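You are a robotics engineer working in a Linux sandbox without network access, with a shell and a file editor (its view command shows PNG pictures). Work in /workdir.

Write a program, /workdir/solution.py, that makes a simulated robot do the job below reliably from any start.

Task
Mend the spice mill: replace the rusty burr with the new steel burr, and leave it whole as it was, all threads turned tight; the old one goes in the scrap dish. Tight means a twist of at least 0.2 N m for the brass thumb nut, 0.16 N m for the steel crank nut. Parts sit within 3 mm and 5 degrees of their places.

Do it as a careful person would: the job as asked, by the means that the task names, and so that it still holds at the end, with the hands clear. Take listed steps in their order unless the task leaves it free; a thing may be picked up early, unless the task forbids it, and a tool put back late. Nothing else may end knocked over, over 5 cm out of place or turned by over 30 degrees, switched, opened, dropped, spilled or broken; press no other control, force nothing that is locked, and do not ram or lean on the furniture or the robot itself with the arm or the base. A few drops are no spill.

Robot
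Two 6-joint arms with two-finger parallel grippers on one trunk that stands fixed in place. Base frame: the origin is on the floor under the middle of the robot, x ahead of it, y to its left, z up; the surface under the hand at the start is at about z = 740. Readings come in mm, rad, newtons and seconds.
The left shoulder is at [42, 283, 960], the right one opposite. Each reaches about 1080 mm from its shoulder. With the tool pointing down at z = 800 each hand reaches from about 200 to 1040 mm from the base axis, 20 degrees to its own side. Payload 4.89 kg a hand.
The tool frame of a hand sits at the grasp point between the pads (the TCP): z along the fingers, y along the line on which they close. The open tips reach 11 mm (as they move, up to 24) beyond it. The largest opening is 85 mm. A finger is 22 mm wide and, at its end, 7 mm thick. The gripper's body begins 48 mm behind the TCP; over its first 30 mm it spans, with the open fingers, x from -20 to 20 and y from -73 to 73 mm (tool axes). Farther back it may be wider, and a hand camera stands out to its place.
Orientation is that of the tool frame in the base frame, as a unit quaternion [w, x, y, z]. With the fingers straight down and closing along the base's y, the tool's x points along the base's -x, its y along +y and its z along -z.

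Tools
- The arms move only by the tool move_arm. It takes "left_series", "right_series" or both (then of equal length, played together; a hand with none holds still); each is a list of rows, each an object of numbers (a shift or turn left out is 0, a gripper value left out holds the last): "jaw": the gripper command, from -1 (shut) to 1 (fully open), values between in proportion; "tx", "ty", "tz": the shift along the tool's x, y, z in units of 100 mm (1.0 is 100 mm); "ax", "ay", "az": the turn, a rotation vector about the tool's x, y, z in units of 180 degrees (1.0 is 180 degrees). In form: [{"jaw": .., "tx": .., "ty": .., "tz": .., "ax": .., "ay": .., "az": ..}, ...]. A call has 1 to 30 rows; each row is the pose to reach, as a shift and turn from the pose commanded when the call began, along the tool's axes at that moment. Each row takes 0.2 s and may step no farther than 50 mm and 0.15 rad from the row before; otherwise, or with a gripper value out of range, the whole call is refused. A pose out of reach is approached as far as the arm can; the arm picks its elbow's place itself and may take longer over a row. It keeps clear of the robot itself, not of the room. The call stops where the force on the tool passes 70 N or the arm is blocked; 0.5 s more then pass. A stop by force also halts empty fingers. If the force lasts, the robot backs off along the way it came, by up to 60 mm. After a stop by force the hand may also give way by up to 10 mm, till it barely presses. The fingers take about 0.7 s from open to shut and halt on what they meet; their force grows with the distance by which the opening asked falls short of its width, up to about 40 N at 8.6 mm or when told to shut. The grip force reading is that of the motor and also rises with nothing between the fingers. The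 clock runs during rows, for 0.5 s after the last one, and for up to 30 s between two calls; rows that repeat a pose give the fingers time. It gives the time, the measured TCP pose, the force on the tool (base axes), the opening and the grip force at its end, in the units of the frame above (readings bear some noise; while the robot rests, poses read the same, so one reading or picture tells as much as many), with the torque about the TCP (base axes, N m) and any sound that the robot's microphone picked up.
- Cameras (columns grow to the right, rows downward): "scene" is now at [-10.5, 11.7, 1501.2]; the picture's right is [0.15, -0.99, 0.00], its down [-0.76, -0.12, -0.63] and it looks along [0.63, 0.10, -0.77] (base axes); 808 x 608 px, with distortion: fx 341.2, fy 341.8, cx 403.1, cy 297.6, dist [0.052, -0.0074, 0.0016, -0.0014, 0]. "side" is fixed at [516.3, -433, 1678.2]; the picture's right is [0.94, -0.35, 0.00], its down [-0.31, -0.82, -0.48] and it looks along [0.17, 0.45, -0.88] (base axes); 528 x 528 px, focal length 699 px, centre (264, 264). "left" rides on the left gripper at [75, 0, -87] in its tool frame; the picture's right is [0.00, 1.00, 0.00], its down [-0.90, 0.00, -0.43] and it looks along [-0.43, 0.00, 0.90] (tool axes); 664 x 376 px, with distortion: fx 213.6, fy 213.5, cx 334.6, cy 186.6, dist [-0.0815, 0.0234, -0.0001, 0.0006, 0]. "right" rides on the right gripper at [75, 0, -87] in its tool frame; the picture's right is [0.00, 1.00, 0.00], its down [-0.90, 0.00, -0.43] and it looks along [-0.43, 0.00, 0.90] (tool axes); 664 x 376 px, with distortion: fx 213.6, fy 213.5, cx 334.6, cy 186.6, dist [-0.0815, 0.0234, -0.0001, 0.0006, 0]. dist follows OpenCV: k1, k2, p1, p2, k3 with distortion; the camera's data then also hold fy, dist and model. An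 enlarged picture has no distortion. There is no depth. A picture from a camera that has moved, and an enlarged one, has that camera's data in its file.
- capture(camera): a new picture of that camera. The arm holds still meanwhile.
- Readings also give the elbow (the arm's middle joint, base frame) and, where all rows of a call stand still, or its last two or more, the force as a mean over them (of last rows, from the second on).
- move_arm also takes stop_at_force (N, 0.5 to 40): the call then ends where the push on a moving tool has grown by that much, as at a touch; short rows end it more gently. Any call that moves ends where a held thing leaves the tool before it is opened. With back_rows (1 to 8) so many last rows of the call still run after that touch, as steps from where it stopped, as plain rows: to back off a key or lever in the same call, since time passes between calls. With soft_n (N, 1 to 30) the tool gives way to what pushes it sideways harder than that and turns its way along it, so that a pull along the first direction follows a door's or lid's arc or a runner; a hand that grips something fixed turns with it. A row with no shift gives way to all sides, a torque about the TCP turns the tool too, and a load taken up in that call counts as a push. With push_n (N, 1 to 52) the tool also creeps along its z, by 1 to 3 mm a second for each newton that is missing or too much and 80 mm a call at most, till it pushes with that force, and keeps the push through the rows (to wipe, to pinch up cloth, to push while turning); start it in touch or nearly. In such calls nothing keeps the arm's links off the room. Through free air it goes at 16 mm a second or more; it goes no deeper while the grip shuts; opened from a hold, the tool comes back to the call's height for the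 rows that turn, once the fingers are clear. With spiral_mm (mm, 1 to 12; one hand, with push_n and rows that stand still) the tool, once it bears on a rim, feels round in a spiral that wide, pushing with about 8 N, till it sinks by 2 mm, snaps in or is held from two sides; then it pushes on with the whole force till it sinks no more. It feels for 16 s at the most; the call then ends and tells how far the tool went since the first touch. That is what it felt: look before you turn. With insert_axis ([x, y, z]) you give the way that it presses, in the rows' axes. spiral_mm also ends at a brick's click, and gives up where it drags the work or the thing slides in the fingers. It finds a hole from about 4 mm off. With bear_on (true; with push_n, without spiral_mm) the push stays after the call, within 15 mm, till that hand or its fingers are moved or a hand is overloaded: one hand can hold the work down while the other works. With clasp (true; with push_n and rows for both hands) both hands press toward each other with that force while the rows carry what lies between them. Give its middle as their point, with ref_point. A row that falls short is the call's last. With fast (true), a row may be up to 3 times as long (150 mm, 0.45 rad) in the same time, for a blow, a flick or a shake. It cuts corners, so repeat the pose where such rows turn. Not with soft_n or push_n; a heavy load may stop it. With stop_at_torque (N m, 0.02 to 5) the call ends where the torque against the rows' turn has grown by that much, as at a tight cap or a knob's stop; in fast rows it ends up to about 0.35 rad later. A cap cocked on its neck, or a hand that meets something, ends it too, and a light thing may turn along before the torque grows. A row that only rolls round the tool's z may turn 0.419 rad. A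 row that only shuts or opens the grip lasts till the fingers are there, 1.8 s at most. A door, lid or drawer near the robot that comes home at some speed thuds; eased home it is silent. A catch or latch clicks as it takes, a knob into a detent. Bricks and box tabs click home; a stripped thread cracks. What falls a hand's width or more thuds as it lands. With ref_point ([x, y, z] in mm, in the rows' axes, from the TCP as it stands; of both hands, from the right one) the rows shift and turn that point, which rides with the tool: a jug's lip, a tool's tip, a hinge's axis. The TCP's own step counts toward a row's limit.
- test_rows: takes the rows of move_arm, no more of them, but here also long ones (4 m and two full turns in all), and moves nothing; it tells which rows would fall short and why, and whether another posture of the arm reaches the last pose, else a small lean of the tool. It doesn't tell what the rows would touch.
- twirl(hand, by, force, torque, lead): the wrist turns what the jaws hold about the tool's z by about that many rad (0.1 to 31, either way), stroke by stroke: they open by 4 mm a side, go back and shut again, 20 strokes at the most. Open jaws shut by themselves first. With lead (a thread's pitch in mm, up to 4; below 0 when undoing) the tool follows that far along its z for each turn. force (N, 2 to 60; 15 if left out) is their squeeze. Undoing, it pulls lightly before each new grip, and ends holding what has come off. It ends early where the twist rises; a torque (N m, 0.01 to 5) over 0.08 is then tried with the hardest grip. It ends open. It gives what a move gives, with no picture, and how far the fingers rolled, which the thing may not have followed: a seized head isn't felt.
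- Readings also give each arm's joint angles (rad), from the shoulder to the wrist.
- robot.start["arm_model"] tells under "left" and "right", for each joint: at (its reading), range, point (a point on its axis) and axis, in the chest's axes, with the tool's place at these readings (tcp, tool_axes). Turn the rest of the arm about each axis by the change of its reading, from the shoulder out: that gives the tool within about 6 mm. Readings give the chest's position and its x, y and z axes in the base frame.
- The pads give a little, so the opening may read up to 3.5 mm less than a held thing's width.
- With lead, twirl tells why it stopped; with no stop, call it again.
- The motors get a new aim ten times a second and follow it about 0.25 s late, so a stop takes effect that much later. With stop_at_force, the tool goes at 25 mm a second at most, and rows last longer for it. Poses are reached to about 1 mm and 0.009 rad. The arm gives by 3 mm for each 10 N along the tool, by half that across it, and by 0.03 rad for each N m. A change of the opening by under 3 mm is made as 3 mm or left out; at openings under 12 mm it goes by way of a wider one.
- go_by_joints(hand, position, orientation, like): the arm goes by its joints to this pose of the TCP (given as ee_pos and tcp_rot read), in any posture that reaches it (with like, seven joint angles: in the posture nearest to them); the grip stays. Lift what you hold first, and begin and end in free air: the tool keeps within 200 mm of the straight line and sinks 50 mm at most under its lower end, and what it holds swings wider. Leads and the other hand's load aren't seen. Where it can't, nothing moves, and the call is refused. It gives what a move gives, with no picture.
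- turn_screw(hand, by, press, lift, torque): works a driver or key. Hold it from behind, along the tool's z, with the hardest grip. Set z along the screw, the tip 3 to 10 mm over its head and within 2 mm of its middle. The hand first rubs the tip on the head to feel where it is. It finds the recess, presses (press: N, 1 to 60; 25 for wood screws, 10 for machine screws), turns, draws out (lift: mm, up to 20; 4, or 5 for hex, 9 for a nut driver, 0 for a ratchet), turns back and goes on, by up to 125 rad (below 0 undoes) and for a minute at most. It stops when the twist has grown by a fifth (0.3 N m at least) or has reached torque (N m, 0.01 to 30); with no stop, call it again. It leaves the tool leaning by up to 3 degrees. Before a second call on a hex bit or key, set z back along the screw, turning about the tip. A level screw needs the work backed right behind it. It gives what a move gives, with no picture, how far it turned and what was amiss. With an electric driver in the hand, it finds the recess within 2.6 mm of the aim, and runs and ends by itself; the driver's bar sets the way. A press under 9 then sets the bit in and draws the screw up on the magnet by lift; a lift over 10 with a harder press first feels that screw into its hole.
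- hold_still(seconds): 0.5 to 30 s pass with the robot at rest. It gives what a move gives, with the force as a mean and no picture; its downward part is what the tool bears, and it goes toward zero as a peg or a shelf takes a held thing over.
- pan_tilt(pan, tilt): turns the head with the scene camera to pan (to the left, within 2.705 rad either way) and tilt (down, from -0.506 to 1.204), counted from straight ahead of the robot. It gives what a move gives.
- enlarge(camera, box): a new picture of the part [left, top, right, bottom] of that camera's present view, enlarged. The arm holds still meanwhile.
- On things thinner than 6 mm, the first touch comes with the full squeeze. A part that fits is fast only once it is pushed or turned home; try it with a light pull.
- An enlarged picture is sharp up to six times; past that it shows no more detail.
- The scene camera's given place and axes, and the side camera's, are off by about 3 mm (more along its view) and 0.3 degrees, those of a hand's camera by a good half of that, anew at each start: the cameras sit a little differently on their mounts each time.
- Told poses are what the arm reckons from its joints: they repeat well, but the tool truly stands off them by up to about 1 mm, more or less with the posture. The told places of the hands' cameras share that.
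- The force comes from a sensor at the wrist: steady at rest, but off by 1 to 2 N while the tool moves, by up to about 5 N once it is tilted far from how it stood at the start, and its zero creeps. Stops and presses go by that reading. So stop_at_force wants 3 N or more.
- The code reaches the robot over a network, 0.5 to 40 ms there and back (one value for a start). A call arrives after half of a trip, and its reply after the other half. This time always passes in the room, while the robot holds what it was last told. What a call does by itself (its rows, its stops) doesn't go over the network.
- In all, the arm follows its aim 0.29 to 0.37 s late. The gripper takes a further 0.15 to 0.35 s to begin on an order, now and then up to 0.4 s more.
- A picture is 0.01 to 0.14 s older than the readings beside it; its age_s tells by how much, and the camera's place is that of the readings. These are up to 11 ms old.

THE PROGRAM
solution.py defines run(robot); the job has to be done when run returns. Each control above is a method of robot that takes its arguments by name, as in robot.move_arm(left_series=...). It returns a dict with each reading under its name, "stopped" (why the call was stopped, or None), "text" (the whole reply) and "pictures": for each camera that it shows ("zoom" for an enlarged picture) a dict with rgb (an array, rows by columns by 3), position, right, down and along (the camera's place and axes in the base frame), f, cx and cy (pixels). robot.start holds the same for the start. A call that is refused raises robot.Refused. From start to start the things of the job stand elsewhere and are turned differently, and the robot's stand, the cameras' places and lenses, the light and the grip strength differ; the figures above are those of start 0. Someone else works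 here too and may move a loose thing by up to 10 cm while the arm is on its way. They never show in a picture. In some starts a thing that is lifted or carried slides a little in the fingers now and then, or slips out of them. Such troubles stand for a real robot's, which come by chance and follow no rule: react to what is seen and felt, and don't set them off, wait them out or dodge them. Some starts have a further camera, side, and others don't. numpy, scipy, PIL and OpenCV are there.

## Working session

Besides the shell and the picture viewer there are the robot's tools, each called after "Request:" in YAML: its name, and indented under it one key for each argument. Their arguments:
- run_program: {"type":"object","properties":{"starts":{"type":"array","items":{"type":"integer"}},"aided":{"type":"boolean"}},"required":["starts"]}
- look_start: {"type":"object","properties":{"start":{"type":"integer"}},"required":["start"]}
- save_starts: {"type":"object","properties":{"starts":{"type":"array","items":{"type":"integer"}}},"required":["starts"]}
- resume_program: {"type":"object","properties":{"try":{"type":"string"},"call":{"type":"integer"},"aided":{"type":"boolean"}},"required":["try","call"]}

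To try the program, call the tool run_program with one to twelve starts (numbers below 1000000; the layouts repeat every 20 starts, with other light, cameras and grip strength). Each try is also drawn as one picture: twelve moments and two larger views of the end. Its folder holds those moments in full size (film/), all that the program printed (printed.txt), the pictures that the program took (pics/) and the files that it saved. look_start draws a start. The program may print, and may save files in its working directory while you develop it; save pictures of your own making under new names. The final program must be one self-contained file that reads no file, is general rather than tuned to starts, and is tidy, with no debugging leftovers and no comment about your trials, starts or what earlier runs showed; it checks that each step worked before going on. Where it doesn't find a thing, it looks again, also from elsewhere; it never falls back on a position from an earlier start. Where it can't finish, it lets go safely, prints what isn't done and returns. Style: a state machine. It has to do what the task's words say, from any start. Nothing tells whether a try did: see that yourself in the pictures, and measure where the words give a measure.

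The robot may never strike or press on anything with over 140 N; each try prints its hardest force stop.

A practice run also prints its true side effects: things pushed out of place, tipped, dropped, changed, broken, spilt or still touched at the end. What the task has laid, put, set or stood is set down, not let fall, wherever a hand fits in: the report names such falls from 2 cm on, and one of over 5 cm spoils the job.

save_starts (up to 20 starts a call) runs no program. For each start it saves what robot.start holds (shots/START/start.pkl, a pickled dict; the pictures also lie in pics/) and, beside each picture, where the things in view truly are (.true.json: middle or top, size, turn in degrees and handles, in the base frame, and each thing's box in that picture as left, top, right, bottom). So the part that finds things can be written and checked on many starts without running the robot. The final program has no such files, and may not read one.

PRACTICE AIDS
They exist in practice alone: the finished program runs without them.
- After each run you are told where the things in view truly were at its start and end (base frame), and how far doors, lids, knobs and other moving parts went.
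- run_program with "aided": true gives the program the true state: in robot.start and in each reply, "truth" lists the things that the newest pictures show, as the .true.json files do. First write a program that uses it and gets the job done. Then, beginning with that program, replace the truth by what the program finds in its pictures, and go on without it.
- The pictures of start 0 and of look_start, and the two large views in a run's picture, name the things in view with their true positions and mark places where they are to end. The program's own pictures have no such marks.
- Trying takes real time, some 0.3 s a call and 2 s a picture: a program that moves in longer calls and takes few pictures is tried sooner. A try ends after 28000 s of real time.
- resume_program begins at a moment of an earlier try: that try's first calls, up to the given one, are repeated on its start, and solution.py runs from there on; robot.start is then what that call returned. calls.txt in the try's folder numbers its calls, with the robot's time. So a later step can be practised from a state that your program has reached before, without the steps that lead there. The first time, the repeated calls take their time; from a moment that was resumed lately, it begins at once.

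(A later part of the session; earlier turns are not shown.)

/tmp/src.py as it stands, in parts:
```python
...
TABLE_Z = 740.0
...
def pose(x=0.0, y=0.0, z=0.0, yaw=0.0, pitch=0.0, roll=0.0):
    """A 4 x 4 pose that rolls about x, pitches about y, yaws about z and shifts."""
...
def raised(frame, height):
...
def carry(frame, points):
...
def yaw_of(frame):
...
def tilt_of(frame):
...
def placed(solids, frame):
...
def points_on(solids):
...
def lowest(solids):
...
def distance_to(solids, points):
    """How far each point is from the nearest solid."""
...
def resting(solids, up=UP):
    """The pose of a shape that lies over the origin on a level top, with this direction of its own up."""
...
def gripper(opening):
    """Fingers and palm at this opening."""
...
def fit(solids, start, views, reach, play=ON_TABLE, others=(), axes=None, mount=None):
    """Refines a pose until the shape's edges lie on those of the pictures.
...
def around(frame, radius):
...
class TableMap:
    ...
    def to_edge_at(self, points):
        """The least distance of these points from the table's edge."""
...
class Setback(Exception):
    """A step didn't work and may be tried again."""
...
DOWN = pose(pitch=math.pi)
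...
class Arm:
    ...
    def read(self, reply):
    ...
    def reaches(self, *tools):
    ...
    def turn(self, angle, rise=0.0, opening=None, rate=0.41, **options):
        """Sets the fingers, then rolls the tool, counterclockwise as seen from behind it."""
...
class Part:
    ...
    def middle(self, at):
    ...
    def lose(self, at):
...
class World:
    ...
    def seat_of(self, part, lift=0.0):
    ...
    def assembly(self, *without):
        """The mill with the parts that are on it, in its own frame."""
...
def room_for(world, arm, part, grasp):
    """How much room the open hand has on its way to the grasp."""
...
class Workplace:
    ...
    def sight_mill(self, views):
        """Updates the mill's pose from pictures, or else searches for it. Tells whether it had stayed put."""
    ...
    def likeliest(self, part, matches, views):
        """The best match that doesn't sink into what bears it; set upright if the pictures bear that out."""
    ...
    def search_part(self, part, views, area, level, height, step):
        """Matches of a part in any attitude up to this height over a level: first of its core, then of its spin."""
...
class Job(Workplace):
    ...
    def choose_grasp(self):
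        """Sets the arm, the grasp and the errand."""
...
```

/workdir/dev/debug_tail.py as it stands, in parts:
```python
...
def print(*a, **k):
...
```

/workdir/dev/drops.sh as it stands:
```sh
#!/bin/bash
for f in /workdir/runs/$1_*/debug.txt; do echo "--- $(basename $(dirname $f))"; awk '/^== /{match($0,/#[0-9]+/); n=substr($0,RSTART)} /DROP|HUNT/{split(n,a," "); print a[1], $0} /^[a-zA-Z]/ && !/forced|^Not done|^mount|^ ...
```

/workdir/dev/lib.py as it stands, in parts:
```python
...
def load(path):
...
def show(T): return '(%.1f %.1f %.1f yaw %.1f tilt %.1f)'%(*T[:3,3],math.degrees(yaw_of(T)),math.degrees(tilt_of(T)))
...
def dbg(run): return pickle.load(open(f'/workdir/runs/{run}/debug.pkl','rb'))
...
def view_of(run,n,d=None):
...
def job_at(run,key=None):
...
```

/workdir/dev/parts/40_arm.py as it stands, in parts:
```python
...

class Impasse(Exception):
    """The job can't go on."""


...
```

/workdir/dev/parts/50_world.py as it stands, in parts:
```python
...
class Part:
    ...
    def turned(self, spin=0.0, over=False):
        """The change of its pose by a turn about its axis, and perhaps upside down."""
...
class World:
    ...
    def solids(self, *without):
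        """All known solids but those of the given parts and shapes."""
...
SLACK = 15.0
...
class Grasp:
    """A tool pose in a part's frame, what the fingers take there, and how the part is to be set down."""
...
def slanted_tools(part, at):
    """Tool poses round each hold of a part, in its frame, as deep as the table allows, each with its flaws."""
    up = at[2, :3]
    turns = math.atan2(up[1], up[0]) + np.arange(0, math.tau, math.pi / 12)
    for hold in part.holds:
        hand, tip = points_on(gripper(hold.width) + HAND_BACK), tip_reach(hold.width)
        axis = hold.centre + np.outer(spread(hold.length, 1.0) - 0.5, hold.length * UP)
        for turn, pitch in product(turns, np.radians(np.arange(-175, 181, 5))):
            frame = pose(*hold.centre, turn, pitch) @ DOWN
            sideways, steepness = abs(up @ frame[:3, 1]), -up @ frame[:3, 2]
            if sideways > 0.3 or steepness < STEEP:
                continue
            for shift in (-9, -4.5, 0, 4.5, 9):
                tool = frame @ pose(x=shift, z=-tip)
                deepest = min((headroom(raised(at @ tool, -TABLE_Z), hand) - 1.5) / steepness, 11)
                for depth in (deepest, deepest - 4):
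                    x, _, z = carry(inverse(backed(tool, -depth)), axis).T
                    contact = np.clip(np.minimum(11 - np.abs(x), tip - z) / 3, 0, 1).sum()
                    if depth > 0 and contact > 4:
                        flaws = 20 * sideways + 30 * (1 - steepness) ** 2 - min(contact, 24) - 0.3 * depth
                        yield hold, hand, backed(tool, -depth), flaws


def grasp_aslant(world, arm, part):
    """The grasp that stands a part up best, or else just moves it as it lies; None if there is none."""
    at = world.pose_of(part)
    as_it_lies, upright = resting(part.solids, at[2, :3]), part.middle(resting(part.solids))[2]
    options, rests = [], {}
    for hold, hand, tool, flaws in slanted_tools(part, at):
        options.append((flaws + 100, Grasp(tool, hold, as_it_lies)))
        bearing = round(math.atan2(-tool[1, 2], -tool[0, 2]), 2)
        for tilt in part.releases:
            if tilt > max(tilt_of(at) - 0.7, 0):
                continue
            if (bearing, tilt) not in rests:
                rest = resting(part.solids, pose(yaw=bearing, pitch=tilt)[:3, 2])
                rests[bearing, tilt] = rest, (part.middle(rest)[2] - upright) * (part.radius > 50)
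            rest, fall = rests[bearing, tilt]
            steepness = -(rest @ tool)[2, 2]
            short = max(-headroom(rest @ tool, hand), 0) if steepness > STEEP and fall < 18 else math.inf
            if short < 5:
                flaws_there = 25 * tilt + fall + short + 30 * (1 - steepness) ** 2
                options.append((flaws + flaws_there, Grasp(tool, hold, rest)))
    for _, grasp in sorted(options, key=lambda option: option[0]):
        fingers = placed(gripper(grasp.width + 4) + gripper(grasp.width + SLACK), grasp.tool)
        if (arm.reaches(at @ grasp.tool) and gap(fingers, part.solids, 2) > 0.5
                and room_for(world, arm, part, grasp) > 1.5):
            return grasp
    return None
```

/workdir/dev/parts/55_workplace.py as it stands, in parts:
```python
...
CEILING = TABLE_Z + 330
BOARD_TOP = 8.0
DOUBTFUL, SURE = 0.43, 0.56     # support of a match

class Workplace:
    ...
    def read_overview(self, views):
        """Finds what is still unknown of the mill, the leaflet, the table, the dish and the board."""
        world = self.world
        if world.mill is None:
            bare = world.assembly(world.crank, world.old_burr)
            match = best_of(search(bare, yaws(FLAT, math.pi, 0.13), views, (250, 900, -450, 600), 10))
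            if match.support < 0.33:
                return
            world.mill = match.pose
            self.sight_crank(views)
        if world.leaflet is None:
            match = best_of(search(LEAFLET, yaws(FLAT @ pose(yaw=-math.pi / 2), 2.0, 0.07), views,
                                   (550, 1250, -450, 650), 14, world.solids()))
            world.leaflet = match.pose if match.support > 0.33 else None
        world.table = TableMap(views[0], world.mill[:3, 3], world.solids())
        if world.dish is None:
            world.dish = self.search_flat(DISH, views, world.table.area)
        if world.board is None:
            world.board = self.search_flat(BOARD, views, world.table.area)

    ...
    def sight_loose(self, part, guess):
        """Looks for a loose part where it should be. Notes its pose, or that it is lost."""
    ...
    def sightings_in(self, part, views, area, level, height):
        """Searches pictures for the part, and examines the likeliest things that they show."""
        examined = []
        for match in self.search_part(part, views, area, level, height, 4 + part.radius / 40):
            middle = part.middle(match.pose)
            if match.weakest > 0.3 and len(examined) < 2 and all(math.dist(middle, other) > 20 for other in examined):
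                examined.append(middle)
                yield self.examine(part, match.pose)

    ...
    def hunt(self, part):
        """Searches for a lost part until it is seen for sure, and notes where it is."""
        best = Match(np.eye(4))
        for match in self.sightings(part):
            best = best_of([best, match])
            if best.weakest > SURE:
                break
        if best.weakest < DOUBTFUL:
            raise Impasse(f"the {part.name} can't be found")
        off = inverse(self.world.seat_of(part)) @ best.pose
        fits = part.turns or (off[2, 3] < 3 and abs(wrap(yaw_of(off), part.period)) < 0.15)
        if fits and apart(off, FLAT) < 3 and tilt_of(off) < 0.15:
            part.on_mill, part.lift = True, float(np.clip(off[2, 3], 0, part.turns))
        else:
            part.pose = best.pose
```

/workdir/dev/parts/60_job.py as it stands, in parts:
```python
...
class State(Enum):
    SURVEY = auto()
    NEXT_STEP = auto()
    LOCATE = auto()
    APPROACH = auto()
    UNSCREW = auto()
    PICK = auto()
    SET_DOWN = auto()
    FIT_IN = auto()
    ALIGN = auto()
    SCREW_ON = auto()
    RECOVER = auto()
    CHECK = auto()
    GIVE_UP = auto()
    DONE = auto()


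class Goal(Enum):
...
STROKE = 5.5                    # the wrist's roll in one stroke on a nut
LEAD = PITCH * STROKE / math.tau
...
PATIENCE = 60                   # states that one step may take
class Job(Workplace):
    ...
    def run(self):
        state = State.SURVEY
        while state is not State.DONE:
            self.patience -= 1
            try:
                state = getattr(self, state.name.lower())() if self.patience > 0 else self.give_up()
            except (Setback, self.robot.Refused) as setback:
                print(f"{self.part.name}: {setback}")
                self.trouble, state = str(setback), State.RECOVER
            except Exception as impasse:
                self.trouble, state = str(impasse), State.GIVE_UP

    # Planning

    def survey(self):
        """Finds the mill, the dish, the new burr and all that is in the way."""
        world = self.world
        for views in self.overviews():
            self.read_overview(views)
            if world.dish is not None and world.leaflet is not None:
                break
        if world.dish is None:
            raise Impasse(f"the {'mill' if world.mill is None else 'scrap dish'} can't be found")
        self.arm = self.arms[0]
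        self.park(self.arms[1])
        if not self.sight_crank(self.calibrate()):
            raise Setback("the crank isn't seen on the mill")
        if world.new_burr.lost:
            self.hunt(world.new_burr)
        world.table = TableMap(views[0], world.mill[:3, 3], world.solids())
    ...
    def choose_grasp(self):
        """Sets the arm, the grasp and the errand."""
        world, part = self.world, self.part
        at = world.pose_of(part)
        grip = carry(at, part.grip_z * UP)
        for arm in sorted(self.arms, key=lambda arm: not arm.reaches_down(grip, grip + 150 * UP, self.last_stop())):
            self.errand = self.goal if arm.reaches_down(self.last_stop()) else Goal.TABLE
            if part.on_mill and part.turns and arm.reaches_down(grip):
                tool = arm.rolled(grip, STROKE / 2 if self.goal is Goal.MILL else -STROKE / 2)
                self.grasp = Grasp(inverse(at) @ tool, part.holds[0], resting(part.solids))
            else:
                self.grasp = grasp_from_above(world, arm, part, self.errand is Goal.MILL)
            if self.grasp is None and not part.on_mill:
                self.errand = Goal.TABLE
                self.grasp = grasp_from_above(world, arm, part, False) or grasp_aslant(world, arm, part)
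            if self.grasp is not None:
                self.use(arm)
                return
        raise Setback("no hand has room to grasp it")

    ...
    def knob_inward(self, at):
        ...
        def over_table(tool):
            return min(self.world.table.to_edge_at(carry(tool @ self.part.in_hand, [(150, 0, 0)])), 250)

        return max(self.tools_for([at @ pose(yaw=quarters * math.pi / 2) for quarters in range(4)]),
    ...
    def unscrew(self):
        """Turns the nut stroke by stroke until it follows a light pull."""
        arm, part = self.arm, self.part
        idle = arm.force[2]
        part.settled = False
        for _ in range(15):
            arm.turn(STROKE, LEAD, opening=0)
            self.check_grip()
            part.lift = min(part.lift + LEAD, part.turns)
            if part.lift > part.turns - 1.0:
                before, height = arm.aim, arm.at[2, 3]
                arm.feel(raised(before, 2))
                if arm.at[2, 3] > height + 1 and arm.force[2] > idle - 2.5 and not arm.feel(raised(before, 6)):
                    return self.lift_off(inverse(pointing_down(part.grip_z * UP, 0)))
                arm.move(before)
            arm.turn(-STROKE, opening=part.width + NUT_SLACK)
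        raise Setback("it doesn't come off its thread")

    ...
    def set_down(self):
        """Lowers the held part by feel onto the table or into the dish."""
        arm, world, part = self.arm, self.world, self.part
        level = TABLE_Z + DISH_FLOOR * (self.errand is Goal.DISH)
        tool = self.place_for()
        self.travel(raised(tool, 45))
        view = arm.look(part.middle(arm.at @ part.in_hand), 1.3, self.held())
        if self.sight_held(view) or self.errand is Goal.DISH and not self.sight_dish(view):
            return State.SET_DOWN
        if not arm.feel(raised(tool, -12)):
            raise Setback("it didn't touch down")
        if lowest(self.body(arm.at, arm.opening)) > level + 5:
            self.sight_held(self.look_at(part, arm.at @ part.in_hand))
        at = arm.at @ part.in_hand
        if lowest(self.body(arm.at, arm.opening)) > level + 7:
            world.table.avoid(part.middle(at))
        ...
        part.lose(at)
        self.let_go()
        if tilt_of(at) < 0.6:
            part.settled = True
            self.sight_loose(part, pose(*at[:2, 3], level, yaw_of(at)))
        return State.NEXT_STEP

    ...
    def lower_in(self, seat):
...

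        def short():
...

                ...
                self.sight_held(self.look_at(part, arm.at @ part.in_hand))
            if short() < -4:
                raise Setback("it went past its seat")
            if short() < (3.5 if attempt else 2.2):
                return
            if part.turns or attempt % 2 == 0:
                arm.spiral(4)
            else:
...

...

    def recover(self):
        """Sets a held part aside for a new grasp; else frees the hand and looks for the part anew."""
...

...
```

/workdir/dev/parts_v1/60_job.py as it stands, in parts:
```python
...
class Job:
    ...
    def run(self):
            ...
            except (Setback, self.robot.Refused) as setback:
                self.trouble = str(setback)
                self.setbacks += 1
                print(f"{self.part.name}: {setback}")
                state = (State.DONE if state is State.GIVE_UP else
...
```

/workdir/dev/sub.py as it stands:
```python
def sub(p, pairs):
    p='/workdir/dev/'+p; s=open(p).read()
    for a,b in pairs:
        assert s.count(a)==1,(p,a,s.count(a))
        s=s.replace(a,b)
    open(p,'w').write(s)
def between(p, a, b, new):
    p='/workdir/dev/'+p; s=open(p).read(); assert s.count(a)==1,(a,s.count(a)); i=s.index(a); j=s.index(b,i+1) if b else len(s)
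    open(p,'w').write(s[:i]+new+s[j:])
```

```bash
cd /workdir && cat dev/mkset.py dev/t26.py; dev/drops.sh 020 150 | head -90
```

```text
# dataset of hunts: (run, state key, part index, true centre, true tilt, [triples])
exec(open('/workdir/dev/lib.py').read())
import re,ast
out=[]
for f in sorted(glob.glob('/workdir/runs/%s_*/debug.txt'%sys.argv[1])):
    run=f.split('/')[-2]; trip=[]; state=None; d=dbg(run)
    for l in open(f):
        m=re.match(r'== (\w+) .*#(\d+)',l)
        if m: state=(int(m[2]),m[1]); trip=[]
        m=re.search(r'pics \[(.*)\]',l)
        if m and state[1]=='LOCATE':
            p=[int(x) for x in m[1].split(',') if x.strip()]
            if len(p)>1 and p not in trip: trip.append(p)
        if 'HUNT' in l and state[1]=='LOCATE':
            T=ast.literal_eval(l.split('TRUE ')[1]); job=job_at(run,state); w=job.world
            known=[p.middle(w.pose_of(p)) for p in w.parts if p is not job.part and not p.lost and p.in_hand is None]
            T=[t for t in T if t[2]>700 and (len(T)==1 or all(np.linalg.norm(k-t[:3])>8 for k in known))]
            if T: out.append((run,state,np.array(T[0][:3],float),int(T[0][3].split('t')[1]),trip))
pickle.dump(out,open('/workdir/dev/set%s.pkl'%sys.argv[1],'wb')); print(len(out))
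exec(open('/workdir/dev/lib.py').read())
S=pickle.load(open('dev/set%s.pkl'%(sys.argv[3] if len(sys.argv)>3 else '020'),'rb')); names=sys.argv[2].split(',')
for i,(run,state,c,tilt,trips) in enumerate(S):
    if i%2!=int(sys.argv[1]): continue
    d=dbg(run); job=job_at(run,state); part=job.part; w=job.world; part.lose(None)
    if not any(part.name.startswith(n) for n in names): continue
    onmill=c[2]>835
    ok=lambda m: np.linalg.norm(carry(m.pose,part.middle(np.eye(4)))-c)<7 and abs(math.degrees(tilt_of(m.pose))-tilt)<15
    tag=lambda m: '%s%.2f'%('*' if ok(m) else 'o' if np.linalg.norm(part.middle(m.pose)-c)<20 else '',m.weakest)
    for p in trips:
        at=d['looks'][p[0]][1]; vs=[view_of(run,n,d) for n in p]
        if at[2,3]<990 or sum(v.shows(v.pixels(c)) for v in vs)<2: continue
        mill_view=abs(at[2,3]-1030)<5 and apart(at,w.mill)<70
        if onmill!=mill_view or (not onmill and np.abs(at[:2,3]-c[:2]).max()>170): continue
        t=time.time()
        ms=job.search_part(part,vs,*((around(w.mill,105),TABLE_Z+102,90) if onmill else (around(at,170),TABLE_Z,20)),4+part.radius/40)
        s='%d %s %s %d %s t%d %.0fs '%(i,run[-2:],part.name[:9],p[0],'M' if onmill else 'T',tilt,time.time()-t)+' '.join(tag(m) for m in ms[:4])
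        ps=[q for q in trips if d['looks'][q[0]][1][2,3]<c[2]+150 and np.linalg.norm(d['looks'][q[0]][1][:2,3]-c[:2])<70]
        g=[m for m in ms if tag(m)[0] in '*o']
        if ps and g:
            t=time.time(); job.views_around=lambda *a,**k:[view_of(run,n,d) for n in ps[-1]]
            s+='  => '+tag(job.examine(part,g[0].pose))+' %.0fs'%(time.time()-t)
        print(s,flush=True); break
--- 020_start0
drop 70 974.2 #66 HUNT crank 440s None middle None mill [526 78] TRUE [(39, -311, 14, 'y168 t90')]
 ! Stopped: the crank can't be found
--- 020_start11
drop 29 896.7 #52 HUNT steel nut 18s (652.0 222.9 740.0 y0.1 t0.0) middle [652 223 747] mill [479 -2] TRUE [(653, 223, 747, 'y-128 t0')]
drop 81 972.7 #80 HUNT crank 43s (501.3 -152.2 754.9 y68.6 t75.2) middle [ 530 -122 756] mill [479 -2] TRUE [(533, -121, 756, 'y69 t75')]
drop 25 932.0 #118 HUNT brass nut 28s (400.1 77.3 740.0 y4.7 t0.0) middle [400 77 748] mill [479 -2] TRUE [(401, 78, 748, 'y155 t0'), (507, -79, 853, 
drop 69 1019.7 #179 HUNT hopper 8s on mill middle [478 -2 874] mill [478 -2] TRUE [(479, -1, 873, 'y-71 t0')]
drop 122 1017.6 #199 HUNT hopper 324s None middle None mill [479 -1] TRUE [(269, -145, 34, 'y77 t150')]
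 ! Stopped: the hopper can't be found
--- 020_start13
drop 25 982.2 #50 HUNT steel nut 7s on mill middle [367 77 934] mill [367 77] TRUE [(368, 77, 934, 'y-131 t0')]
 ! steel nut: it slipped out of the fingers
#67 HUNT steel nut 37s (359.2 15.3 842.5 y-0.1 t0.0) middle [359 15 850] mill [352 74] TRUE [(359, 16, 849, 'y-22 t0')]
drop 59 974.0 #123 HUNT crank 124s (469.9 -137.7 748.8 y5.4 t18.5) middle [ 500 -135 777] mill [353 75] TRUE [(508, -134, 750, 'y5 t167')]
drop 25 932.3 #221 HUNT brass nut 6s on mill middle [395 4 858] mill [353 75] TRUE [(550, 14, 748, 'y-138 t0'), (395, 4, 859, 'y-56 t0')]
drop 104 1019.2 #253 HUNT hopper 8s on mill middle [352 75 873] mill [352 75] TRUE [(354, 76, 873, 'y-60 t0')]
drop 218 1019.3 #273 HUNT hopper 44s (417.8 366.2 769.2 y-82.3 t73.7) middle [418 385 782] mill [353 75] TRUE [(427, 396, 779, 'y-15 t73')]
drop 161 855.0 #300 HUNT rusty burr 22s (481.3 -130.9 743.6 y30.8 t0.0) middle [ 481 -131 782] mill [353 75] TRUE [(481, -131, 782, 'y31 t0')]
#372 HUNT brass nut 16s (429.0 202.3 740.0 y0.7 t0.0) middle [429 202 748] mill [353 75] TRUE [(550, 14, 748, 'y-138 t0'), (429, 202, 748, 'y-73 t0')]
drop 40 914.1 #396 HUNT brass nut 27s (398.6 177.3 740.0 y-7.6 t0.0) middle [399 177 748] mill [352 75] TRUE [(550, 14, 748, 'y-138 t0'), (399, 177, 7
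 ! brass nut: it went past its seat
 ! brass nut: it went past its seat
 ! brass nut: it went past its seat
 ! brass nut: it went past its seat
 ! brass nut: it went past its seat
 ! brass nut: it went past its seat
 ! brass nut: it went past its seat
 ! Stopped: it went past its seat
--- 020_start14
drop 32 983.0 #50 HUNT steel nut 156s None middle None mill [363 219] TRUE [(397, 208, 895, 'y-109 t3')]
 ! Stopped: the steel nut can't be found
--- 020_start16
drop 30 982.9 #51 HUNT steel nut 157s None middle None mill [513 -48] TRUE [(533, -27, 891, 'y-89 t1')]
 ! Stopped: the steel nut can't be found
--- 020_start17
drop 57 983.6 #51 HUNT steel nut 28s (558.8 114.1 740.0 y-10.9 t0.0) middle [559 114 747] mill [426 85] TRUE [(558, 115, 747, 'y-105 t0')]
drop 58 867.4 #114 HUNT brass nut 15s (625.1 30.0 740.0 y3.1 t0.0) middle [625 30 748] mill [426 85] TRUE [(624, 31, 748, 'y-94 t0'), (489, 35, 853, '
drop 69 1019.6 #165 HUNT hopper 9s on mill middle [425 84 873] mill [425 84] TRUE [(425, 86, 873, 'y-39 t0')]
drop 37 950.0 #240 HUNT hopper 43s (446.6 -274.0 740.0 y-11.1 t0.0) middle [ 447 -274 771] mill [425 84] TRUE [(446, -272, 771, 'y-101 t0')]
drop 350 979.6 #355 HUNT crank 116s (426.7 206.6 755.5 y110.9 t90.2) middle [397 236 756] mill [425 84] TRUE [(396, 238, 754, 'y110 t90')]
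drop 116 820.3 #400 HUNT crank 80s (427.6 241.0 754.6 y144.9 t75.6) middle [388 255 756] mill [425 84] TRUE [(385, 251, 756, 'y144 t75')]
 ! crank: the left arm fell 135 mm short
 ! crank: the left arm fell 120 mm short
 ! The mill is mended.
--- 020_start19
drop 47 983.6 #55 HUNT steel nut 17s (492.9 166.7 856.9 y0.2 t179.5) middle [493 167 850] mill [434 131] TRUE [(492, 165, 849, 'y34 t180')]
#81 HUNT steel nut 17s (399.0 -79.3 753.9 y72.8 t90.0) middle [402 -72 754] mill [434 131] TRUE [(400, -74, 754, 'y162 t90')]
drop 36 975.2 #106 HUNT crank 385s None middle None mill [433 130] TRUE [(624, 80, 756, 'y68 t75')]
 ! Stopped: the crank can't be found
--- 020_start2
drop 93 983.2 #51 HUNT steel nut 29s (593.0 57.6 754.2 y-2.1 t179.4) middle [593 58 747] mill [382 6] TRUE [(593, 59, 747, 'y-26 t180')]
drop 81 973.3 #83 HUNT crank 114s (646.0 -61.2 740.0 y88.8 t0.0) middle [646 -24 758] mill [382 6] TRUE [(646, -21, 758, 'y89 t0')]
drop 25 907.1 #160 HUNT brass nut 6s on mill middle [426 -64 858] mill [382 6] TRUE [(446, -194, 748, 'y-170 t0'), (426, -63, 859, 'y-57 t0')]
drop 89 928.4 #257 HUNT brass nut 17s (536.0 151.1 740.0 y-1.0 t0.0) middle [536 151 748] mill [383 6] TRUE [(446, -194, 748, 'y-170 t0'), (535, 152, 
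#310 HUNT brass nut 18s (497.3 -148.6 740.0 y-1.5 t0.0) middle [ 497 -149 748] mill [383 6] TRUE [(497, -147, 748, 'y-167 t0'), (427, -62, 853, 'y-170
drop 111 981.3 #408 HUNT crank 135s (335.9 -338.8 740.0 y56.5 t0.0) middle [ 356 -308 758] mill [382 9] TRUE [(357, -307, 758, 'y57 t0')]
drop 111 980.3 #472 HUNT crank 94s (245.9 -211.5 755.5 y3.3 t90.4) middle [ 284 -225 755] mill [382 9] TRUE [(286, -227, 754, 'y4 t90')]
#514 HUNT crank 44s (316.8 250.0 740.0 y8.2 t0.0) middle [354 254 758] mill [382 9] TRUE [(354, 256, 758, 'y8 t0')]
#573 HUNT steel nut 111s (576.2 81.3 753.5 y124.7 t90.0) middle [581 75 753] mill [382 8] TRUE [(580, 77, 754, 'y37 t90')]
 ! The mill is mended.
--- 020_start4
drop 70 983.1 #51 HUNT steel nut 34s (721.2 298.8 754.4 y-8.5 t179.4) middle [721 299 747] mill [512 102] TRUE [(722, 297, 747, 'y24 t180')]
drop 18 974.9 #89 HUNT crank 7s (511.3 101.6 915.0 y32.1 t17.4) middle [545 123 911] mill [512 102] TRUE [(546, 123, 920, 'y32 t20')]
drop 36 997.9 #105 HUNT crank 74s (661.7 78.5 740.0 y92.6 t0.0) middle [661 116 758] mill [512 102] TRUE [(660, 115, 758, 'y92 t0')]
 ! brass nut: it slipped out of the fingers
#148 HUNT brass nut 17s (497.4 258.9 740.0 y8.7 t0.0) middle [497 259 748] mill [512 101] TRUE [(498, 257, 748, 'y-141 t180'), (556, 31, 853, 'y-102 t
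drop 86 1019.1 #200 HUNT hopper 7s on mill middle [512 102 873] mill [512 102] TRUE [(513, 101, 873, 'y-57 t0')]
 ! brass nut: it went past its seat
#346 HUNT brass nut 17s (528.1 -102.4 740.0 y0.6 t0.0) middle [ 528 -102 748] mill [514 102] TRUE [(527, -105, 748, 'y-146 t180'), (560, 33, 853, 'y-1
 ! brass nut: it slipped out of the fingers
#369 HUNT brass nut 16s (526.6 -98.9 740.0 y0.5 t0.0) middle [526 -99 748] mill [514 102] TRUE [(526, -101, 748, 'y-148 t180'), (560, 33, 853, 'y-119 
 ! brass nut: it went past its seat
drop 45 928.7 #416 HUNT brass nut 16s (583.6 301.9 740.0 y1.2 t0.0) middle [583 302 748] mill [514 102] TRUE [(584, 300, 748, 'y-95 t180'), (560, 33, 
 ! brass nut: it went past its seat
 ! brass nut: it went past its seat
 ! Stopped: it went past its seat
--- 020_start6
drop 69 908.5 #99 HUNT brass nut 17s (452.6 193.3 740.0 y-1.5 t0.0) middle [452 193 748] mill [434 55] TRUE [(452, 192, 748, 'y-108 t0'), (450, -25, 8
drop 35 984.9 #151 HUNT hopper 8s on mill middle [434 56 873] mill [434 56] TRUE [(434, 56, 873, 'y-78 t0')]
#201 HUNT steel burr 27s (434.9 349.9 759.4 y-1.2 t98.1) middle [445 318 759] mill [434 56] TRUE [(451, 314, 753, 'y-153 t97')]
drop 74 984.1 #240 HUNT steel burr 24s (642.0 1.3 740.0 y-38.4 t0.0) middle [642 1 778] mill [434 56] TRUE [(642, 0, 778, 'y142 t0')]
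 ! The mill is mended.
--- 020_start8
drop 36 974.4 #64 HUNT crank 425s None middle None mill [602 232] TRUE [(633, 190, 907, 'y-53 t58')]
 ! Stopped: the crank can't be found
--- 020_start9
drop 87 839.4 #52 HUNT steel nut 17s (690.6 80.0 754.1 y0.1 t179.3) middle [691 80 747] mill [434 6] TRUE [(689, 79, 747, 'y-42 t180')]
drop 36 975.3 #76 HUNT crank 363s None middle None mill [433 5] TRUE [(446, -45, 907, 'y-68 t58')]
 ! Stopped: the crank can't be found
```

```bash
cd /workdir && cat > dev/t27.py <<'EOF'
# poses of parts that fell on the mill -> dev/onmill.pkl
exec(open('/workdir/dev/lib.py').read())
S=pickle.load(open('dev/set020.pkl','rb')); out=[]
for i,(run,state,c,tilt,trips) in enumerate(S):
    if c[2]<835: continue
    d=dbg(run); job=job_at(run,state); part=job.part; w=job.world; part.lose(None)
    if np.linalg.norm(c[:2]-w.seat_of(part)[:2,3])<4: continue
    vs=[view_of(run,n,d) for n in trips[0]]
    if not job.sight_mill.__func__ or fit(w.assembly(),w.mill,vs,4).support<0.45: continue
    ms=job.search_part(part,vs,around(w.mill,105),TABLE_Z+102,90,4+part.radius/40)
    m=job.likeliest(part,ms,vs)
    print(i,run,part.name,c,tilt,show(m.pose),part.middle(m.pose),'%.2f'%m.weakest,flush=True); out.append((run,state,m.pose))
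pickle.dump(out,open('dev/onmill.pkl','wb'))
EOF
python3 dev/t27.py
cat > dev/t28.py <<'EOF'
exec(open('/workdir/dev/lib.py').read())
for run,state,P in pickle.load(open('dev/onmill.pkl','rb')):
    job=job_at(run,state); part=job.part; w=job.world; part.lose(None); part.pose=P; job.use=lambda arm: setattr(job,'arm',arm)
    t=time.time()
    try:
        job.choose_grasp(); g=job.grasp; T=P@g.tool
        print(run,part.name,show(P),'->',job.arm.side,job.errand.name,show(T@DOWN),'w',g.width,'rest %.0f'%math.degrees(tilt_of(g.rest)),'room %.1f'%room_for(w,job.arm,part,g),'%.0fs'%(time.time()-t))
    except Setback as e: print(run,part.name,show(P),e,'%.0fs'%(time.time()-t))
EOF
python3 dev/t28.py
```

```text
13 020_start14 steel crank nut [397. 208. 895.] 3 (396.2 208.3 888.3 yaw 89.2 tilt 0.0) [396.18 208.3  895.33] 0.63
14 020_start16 steel crank nut [533. -27. 891.] 1 (531.2 -28.3 884.9 yaw 30.4 tilt 9.8) [532.64 -27.74 892.11] 0.66
21 020_start19 steel crank nut [492. 165. 849.] 180 (493.1 167.3 855.9 yaw 0.0 tilt 177.7) [493.09 166.93 848.8 ] 0.66
34 020_start4 crank [546. 123. 920.] 20 (4.0 -6.3 740.0 yaw 8.2 tilt 0.0) [ 42.2   -1.91 758.  ] 0.06
45 020_start8 crank [633. 190. 907.] 58 (612.6 218.3 930.9 yaw -53.1 tilt 58.1) [631.75 191.18 903.14] 0.61
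47 020_start9 crank [446. -45. 907.] 58 (438.0 -9.6 929.9 yaw -68.3 tilt 57.7) [445.86 -43.61 902.73] 0.70
020_start14 steel crank nut (396.2 208.3 888.3 yaw 89.2 tilt 0.0) -> left TABLE (396.2 208.3 913.3 yaw -23.3 tilt 0.0) w 27.5 rest 0 room 4.2 0s
020_start16 steel crank nut (531.2 -28.3 884.9 yaw 30.4 tilt 9.8) -> left TABLE (527.0 -33.0 911.0 yaw 37.8 tilt 5.2) w 27.5 rest 0 room 2.2 27s
020_start19 steel crank nut (493.1 167.3 855.9 yaw 0.0 tilt 177.7) no hand has room to grasp it 390s
020_start4 crank (4.0 -6.3 740.0 yaw 8.2 tilt 0.0) -> left TABLE (93.6 8.5 773.3 yaw 18.1 tilt 35.0) w 26 rest 0 room 30.0 3s
020_start8 crank (612.6 218.3 930.9 yaw -53.1 tilt 58.1) -> left TABLE (651.9 165.3 889.7 yaw 125.9 tilt 28.1) w 26 rest 0 room 9.4 0s
020_start9 crank (438.0 -9.6 929.9 yaw -68.3 tilt 57.7) -> left TABLE (456.4 -73.9 890.0 yaw 95.1 tilt 27.7) w 26 rest 0 room 5.5 0s
```

```bash
cd /workdir && cat > /tmp/e.py <<'EOF'
exec(open('/workdir/dev/sub.py').read())
sub('parts/50_world.py',[
('''    """Tool poses round each hold of a part, in its frame, as deep as the table allows, each with its flaws."""
    up = at[2, :3]
''','''    """Tool poses round each hold of a part, in its frame, as deep as what bears it allows, each with its flaws."""
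    up, floor = at[2, :3], max(lowest(placed(part.solids, at)), TABLE_Z)
'''),
('raised(at @ tool, -TABLE_Z), hand)','raised(at @ tool, -floor), hand)'),
('''        options.append((flaws + 100, Grasp(tool, hold, as_it_lies)))
        bearing''','''        ways = [(100, as_it_lies)]
        bearing'''),
('''                flaws_there = 25 * tilt + fall + short + 30 * (1 - steepness) ** 2
                options.append((flaws + flaws_there, Grasp(tool, hold, rest)))
    for _, grasp in sorted(options, key=lambda option: option[0]):
        fingers = placed(gripper(grasp.width + 4) + gripper(grasp.width + SLACK), grasp.tool)
        if (arm.reaches(at @ grasp.tool) and gap(fingers, part.solids, 2) > 0.5
                and room_for(world, arm, part, grasp) > 1.5):
            return grasp
''','''                ways.append((25 * tilt + fall + short + 30 * (1 - steepness) ** 2, rest))
        flaws_there, rest = min(ways, key=lambda way: way[0])
        options.append((flaws + flaws_there, Grasp(tool, hold, rest)))
    others = world.solids(part)
    for _, grasp in sorted(options, key=lambda option: option[0]):
        snug, wide = (placed(gripper(grasp.width + slack), grasp.tool) for slack in (4, SLACK))
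        if (arm.reaches(at @ grasp.tool) and distance_to(others, carry(at, points_on(wide)[::4])).min() > 1.5
                and gap(snug + wide, part.solids, 2) > 0.5 and room_for(world, arm, part, grasp) > 1.5):
            return grasp
'''),
])
sub('parts/60_job.py',[
('''        idle = arm.force[2]
        part.settled = False
''','''        idle = arm.force[2]
        part.settled = False
        if part.lift > part.turns - 1.0:    # back on its thread's very end, it comes off only once it was run on
            arm.turn(STROKE)
            arm.turn(-STROKE, -LEAD, opening=0)
            part.lift -= LEAD
'''),
('''        if tilt_of(at) < 0.6:
            part.settled = True
            self.sight_loose(part, pose(*at[:2, 3], level, yaw_of(at)))
''','''        standing = pose(*at[:2, 3], level, yaw_of(at))
        if tilt_of(at) < 0.6:
            part.settled = True
            self.sight_loose(part, standing)
        elif part.turns and tilt_of(at) > 2.9:
            self.sight_loose(part, standing @ part.turned(over=True))
'''),
('''            if short() < -4:
                raise Setback("it went past its seat")
''','''            if short() < -4:
                if part.turns:              # a nut that is upside down slides over its thread
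                    part.in_hand, self.grasp.rest = part.in_hand @ part.turned(over=True), resting(part.solids, -UP)
                raise Setback("it went past its seat")
'''),
('''            return min(self.world.table.to_edge_at(carry(tool @ self.part.in_hand, [(150, 0, 0)])), 250)
''','''            return self.world.table.to_edge_at(carry(tool @ self.part.in_hand, [(220, 0, 0)]))
'''),
])
sub('parts/55_workplace.py',[('match.weakest > 0.3 and len','match.weakest > 0.25 and len'),('BOARD_TOP = 8.0\n','')])
EOF
python3 /tmp/e.py && python3 dev/t28.py
```

```text
020_start14 steel crank nut (396.2 208.3 888.3 yaw 89.2 tilt 0.0) -> left TABLE (396.2 208.3 913.3 yaw -23.3 tilt 0.0) w 27.5 rest 0 room 4.2 1s
020_start16 steel crank nut (531.2 -28.3 884.9 yaw 30.4 tilt 9.8) -> left TABLE (536.7 -26.0 910.4 yaw -157.2 tilt 14.8) w 27.5 rest 0 room 1.8 2s
020_start19 steel crank nut (493.1 167.3 855.9 yaw 0.0 tilt 177.7) -> left TABLE (504.2 163.9 866.2 yaw -22.1 tilt 54.4) w 27.5 rest 90 room 3.5 1s
020_start4 crank (4.0 -6.3 740.0 yaw 8.2 tilt 0.0) -> left TABLE (93.6 8.5 773.3 yaw 18.1 tilt 35.0) w 26 rest 0 room 30.0 2s
020_start8 crank (612.6 218.3 930.9 yaw -53.1 tilt 58.1) -> left TABLE (651.9 165.3 889.7 yaw 125.9 tilt 28.1) w 26 rest 0 room 9.4 0s
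020_start9 crank (438.0 -9.6 929.9 yaw -68.3 tilt 57.7) -> left TABLE (456.4 -73.9 890.0 yaw 95.1 tilt 27.7) w 26 rest 0 room 5.5 0s
```

```bash
cd /workdir && cat > /tmp/e.py <<'EOF'
exec(open('/workdir/dev/sub.py').read())
sub('parts/40_arm.py',[
('''class Impasse(Exception):''','''class Unavailable(Setback):
    """A part can't be found, or no hand can get at it."""


class Impasse(Exception):''')])
sub('parts/55_workplace.py',[('raise Impasse(f"the {part.name} can\'t be found")','raise Unavailable(f"the {part.name} can\'t be found")')])
sub('parts/60_job.py',[
('''    RECOVER = auto()
''','''    UNCOVER = auto()
    RECOVER = auto()
'''),
('''        world = self.world
        outer = [world.steel_nut, world.crank, *world.brass_nuts, world.hopper]
        self.steps = [*[(part, Goal.TABLE) for part in outer], (world.old_burr, Goal.DISH),
                      *[(part, Goal.MILL) for part in (world.new_burr, *reversed(outer))]]
        self.part''','''        self.put_off = []           # nuts that have to wait till the hopper is off
        self.steps = self.plan()
        self.part'''),
('''                self.trouble, state = str(setback), State.RECOVER
''','''                self.trouble = str(setback)
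                state = State.UNCOVER if isinstance(setback, Unavailable) else State.RECOVER
'''),
('''    # Planning

''','''    # Planning

    def plan(self):
        """All steps of the job, each a part and its goal."""
        world = self.world
        outer = [world.steel_nut, world.crank, *world.brass_nuts, world.hopper]
        return [*[(part, Goal.TABLE) for part in sorted(outer, key=lambda part: part in self.put_off)],
                (world.old_burr, Goal.DISH), *[(part, Goal.MILL) for part in (world.new_burr, *reversed(outer))]]

'''),
('raise Setback("no hand has room to grasp it")','raise Unavailable("no hand has room to grasp it")'),
('''    def recover(self):''','''    def uncover(self):
        """A fallen nut may lie in or under the hopper, so the mill is taken apart first."""
        part = self.part
        if part.turns and not part.on_mill and self.world.hopper.on_mill and part not in self.put_off:
            self.put_off.append(part)
            self.steps, self.patience = self.plan(), PATIENCE
            return State.NEXT_STEP
        self.patience -= PATIENCE // 4
        return State.RECOVER

    def recover(self):'''),
])
EOF
python3 /tmp/e.py && dev/build.sh "_DROP={'*':0.5,'crank':0.7,'steel crank nut':0.7,'table':0.3,'early':0.75,'seed':2}" && (python3 dev/t22.py 0 5 6 2>&1 | tail -12)
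```

```text
2104 solution.py
0 mill [-0.  2.] crank -2 dish [-0.  1.] board [-1.  0.] leaflet [894.   6.] [np.float64(0.53), np.float64(0.53), np.float64(0.49), np.float64(0.55)] 62s
5 mill [-0. -5.] crank -1 dish [-0. -6.] board [ 1. -4.] leaflet [890.  58.] [np.float64(0.55), np.float64(0.85), np.float64(0.6), np.float64(0.54)] 60s
6 mill [-0.  2.] crank 4 dish [ 2. -0.] board [0. 3.] leaflet [840. 152.] [np.float64(0.46), np.float64(0.72), np.float64(0.59), np.float64(0.51)] 51s
```

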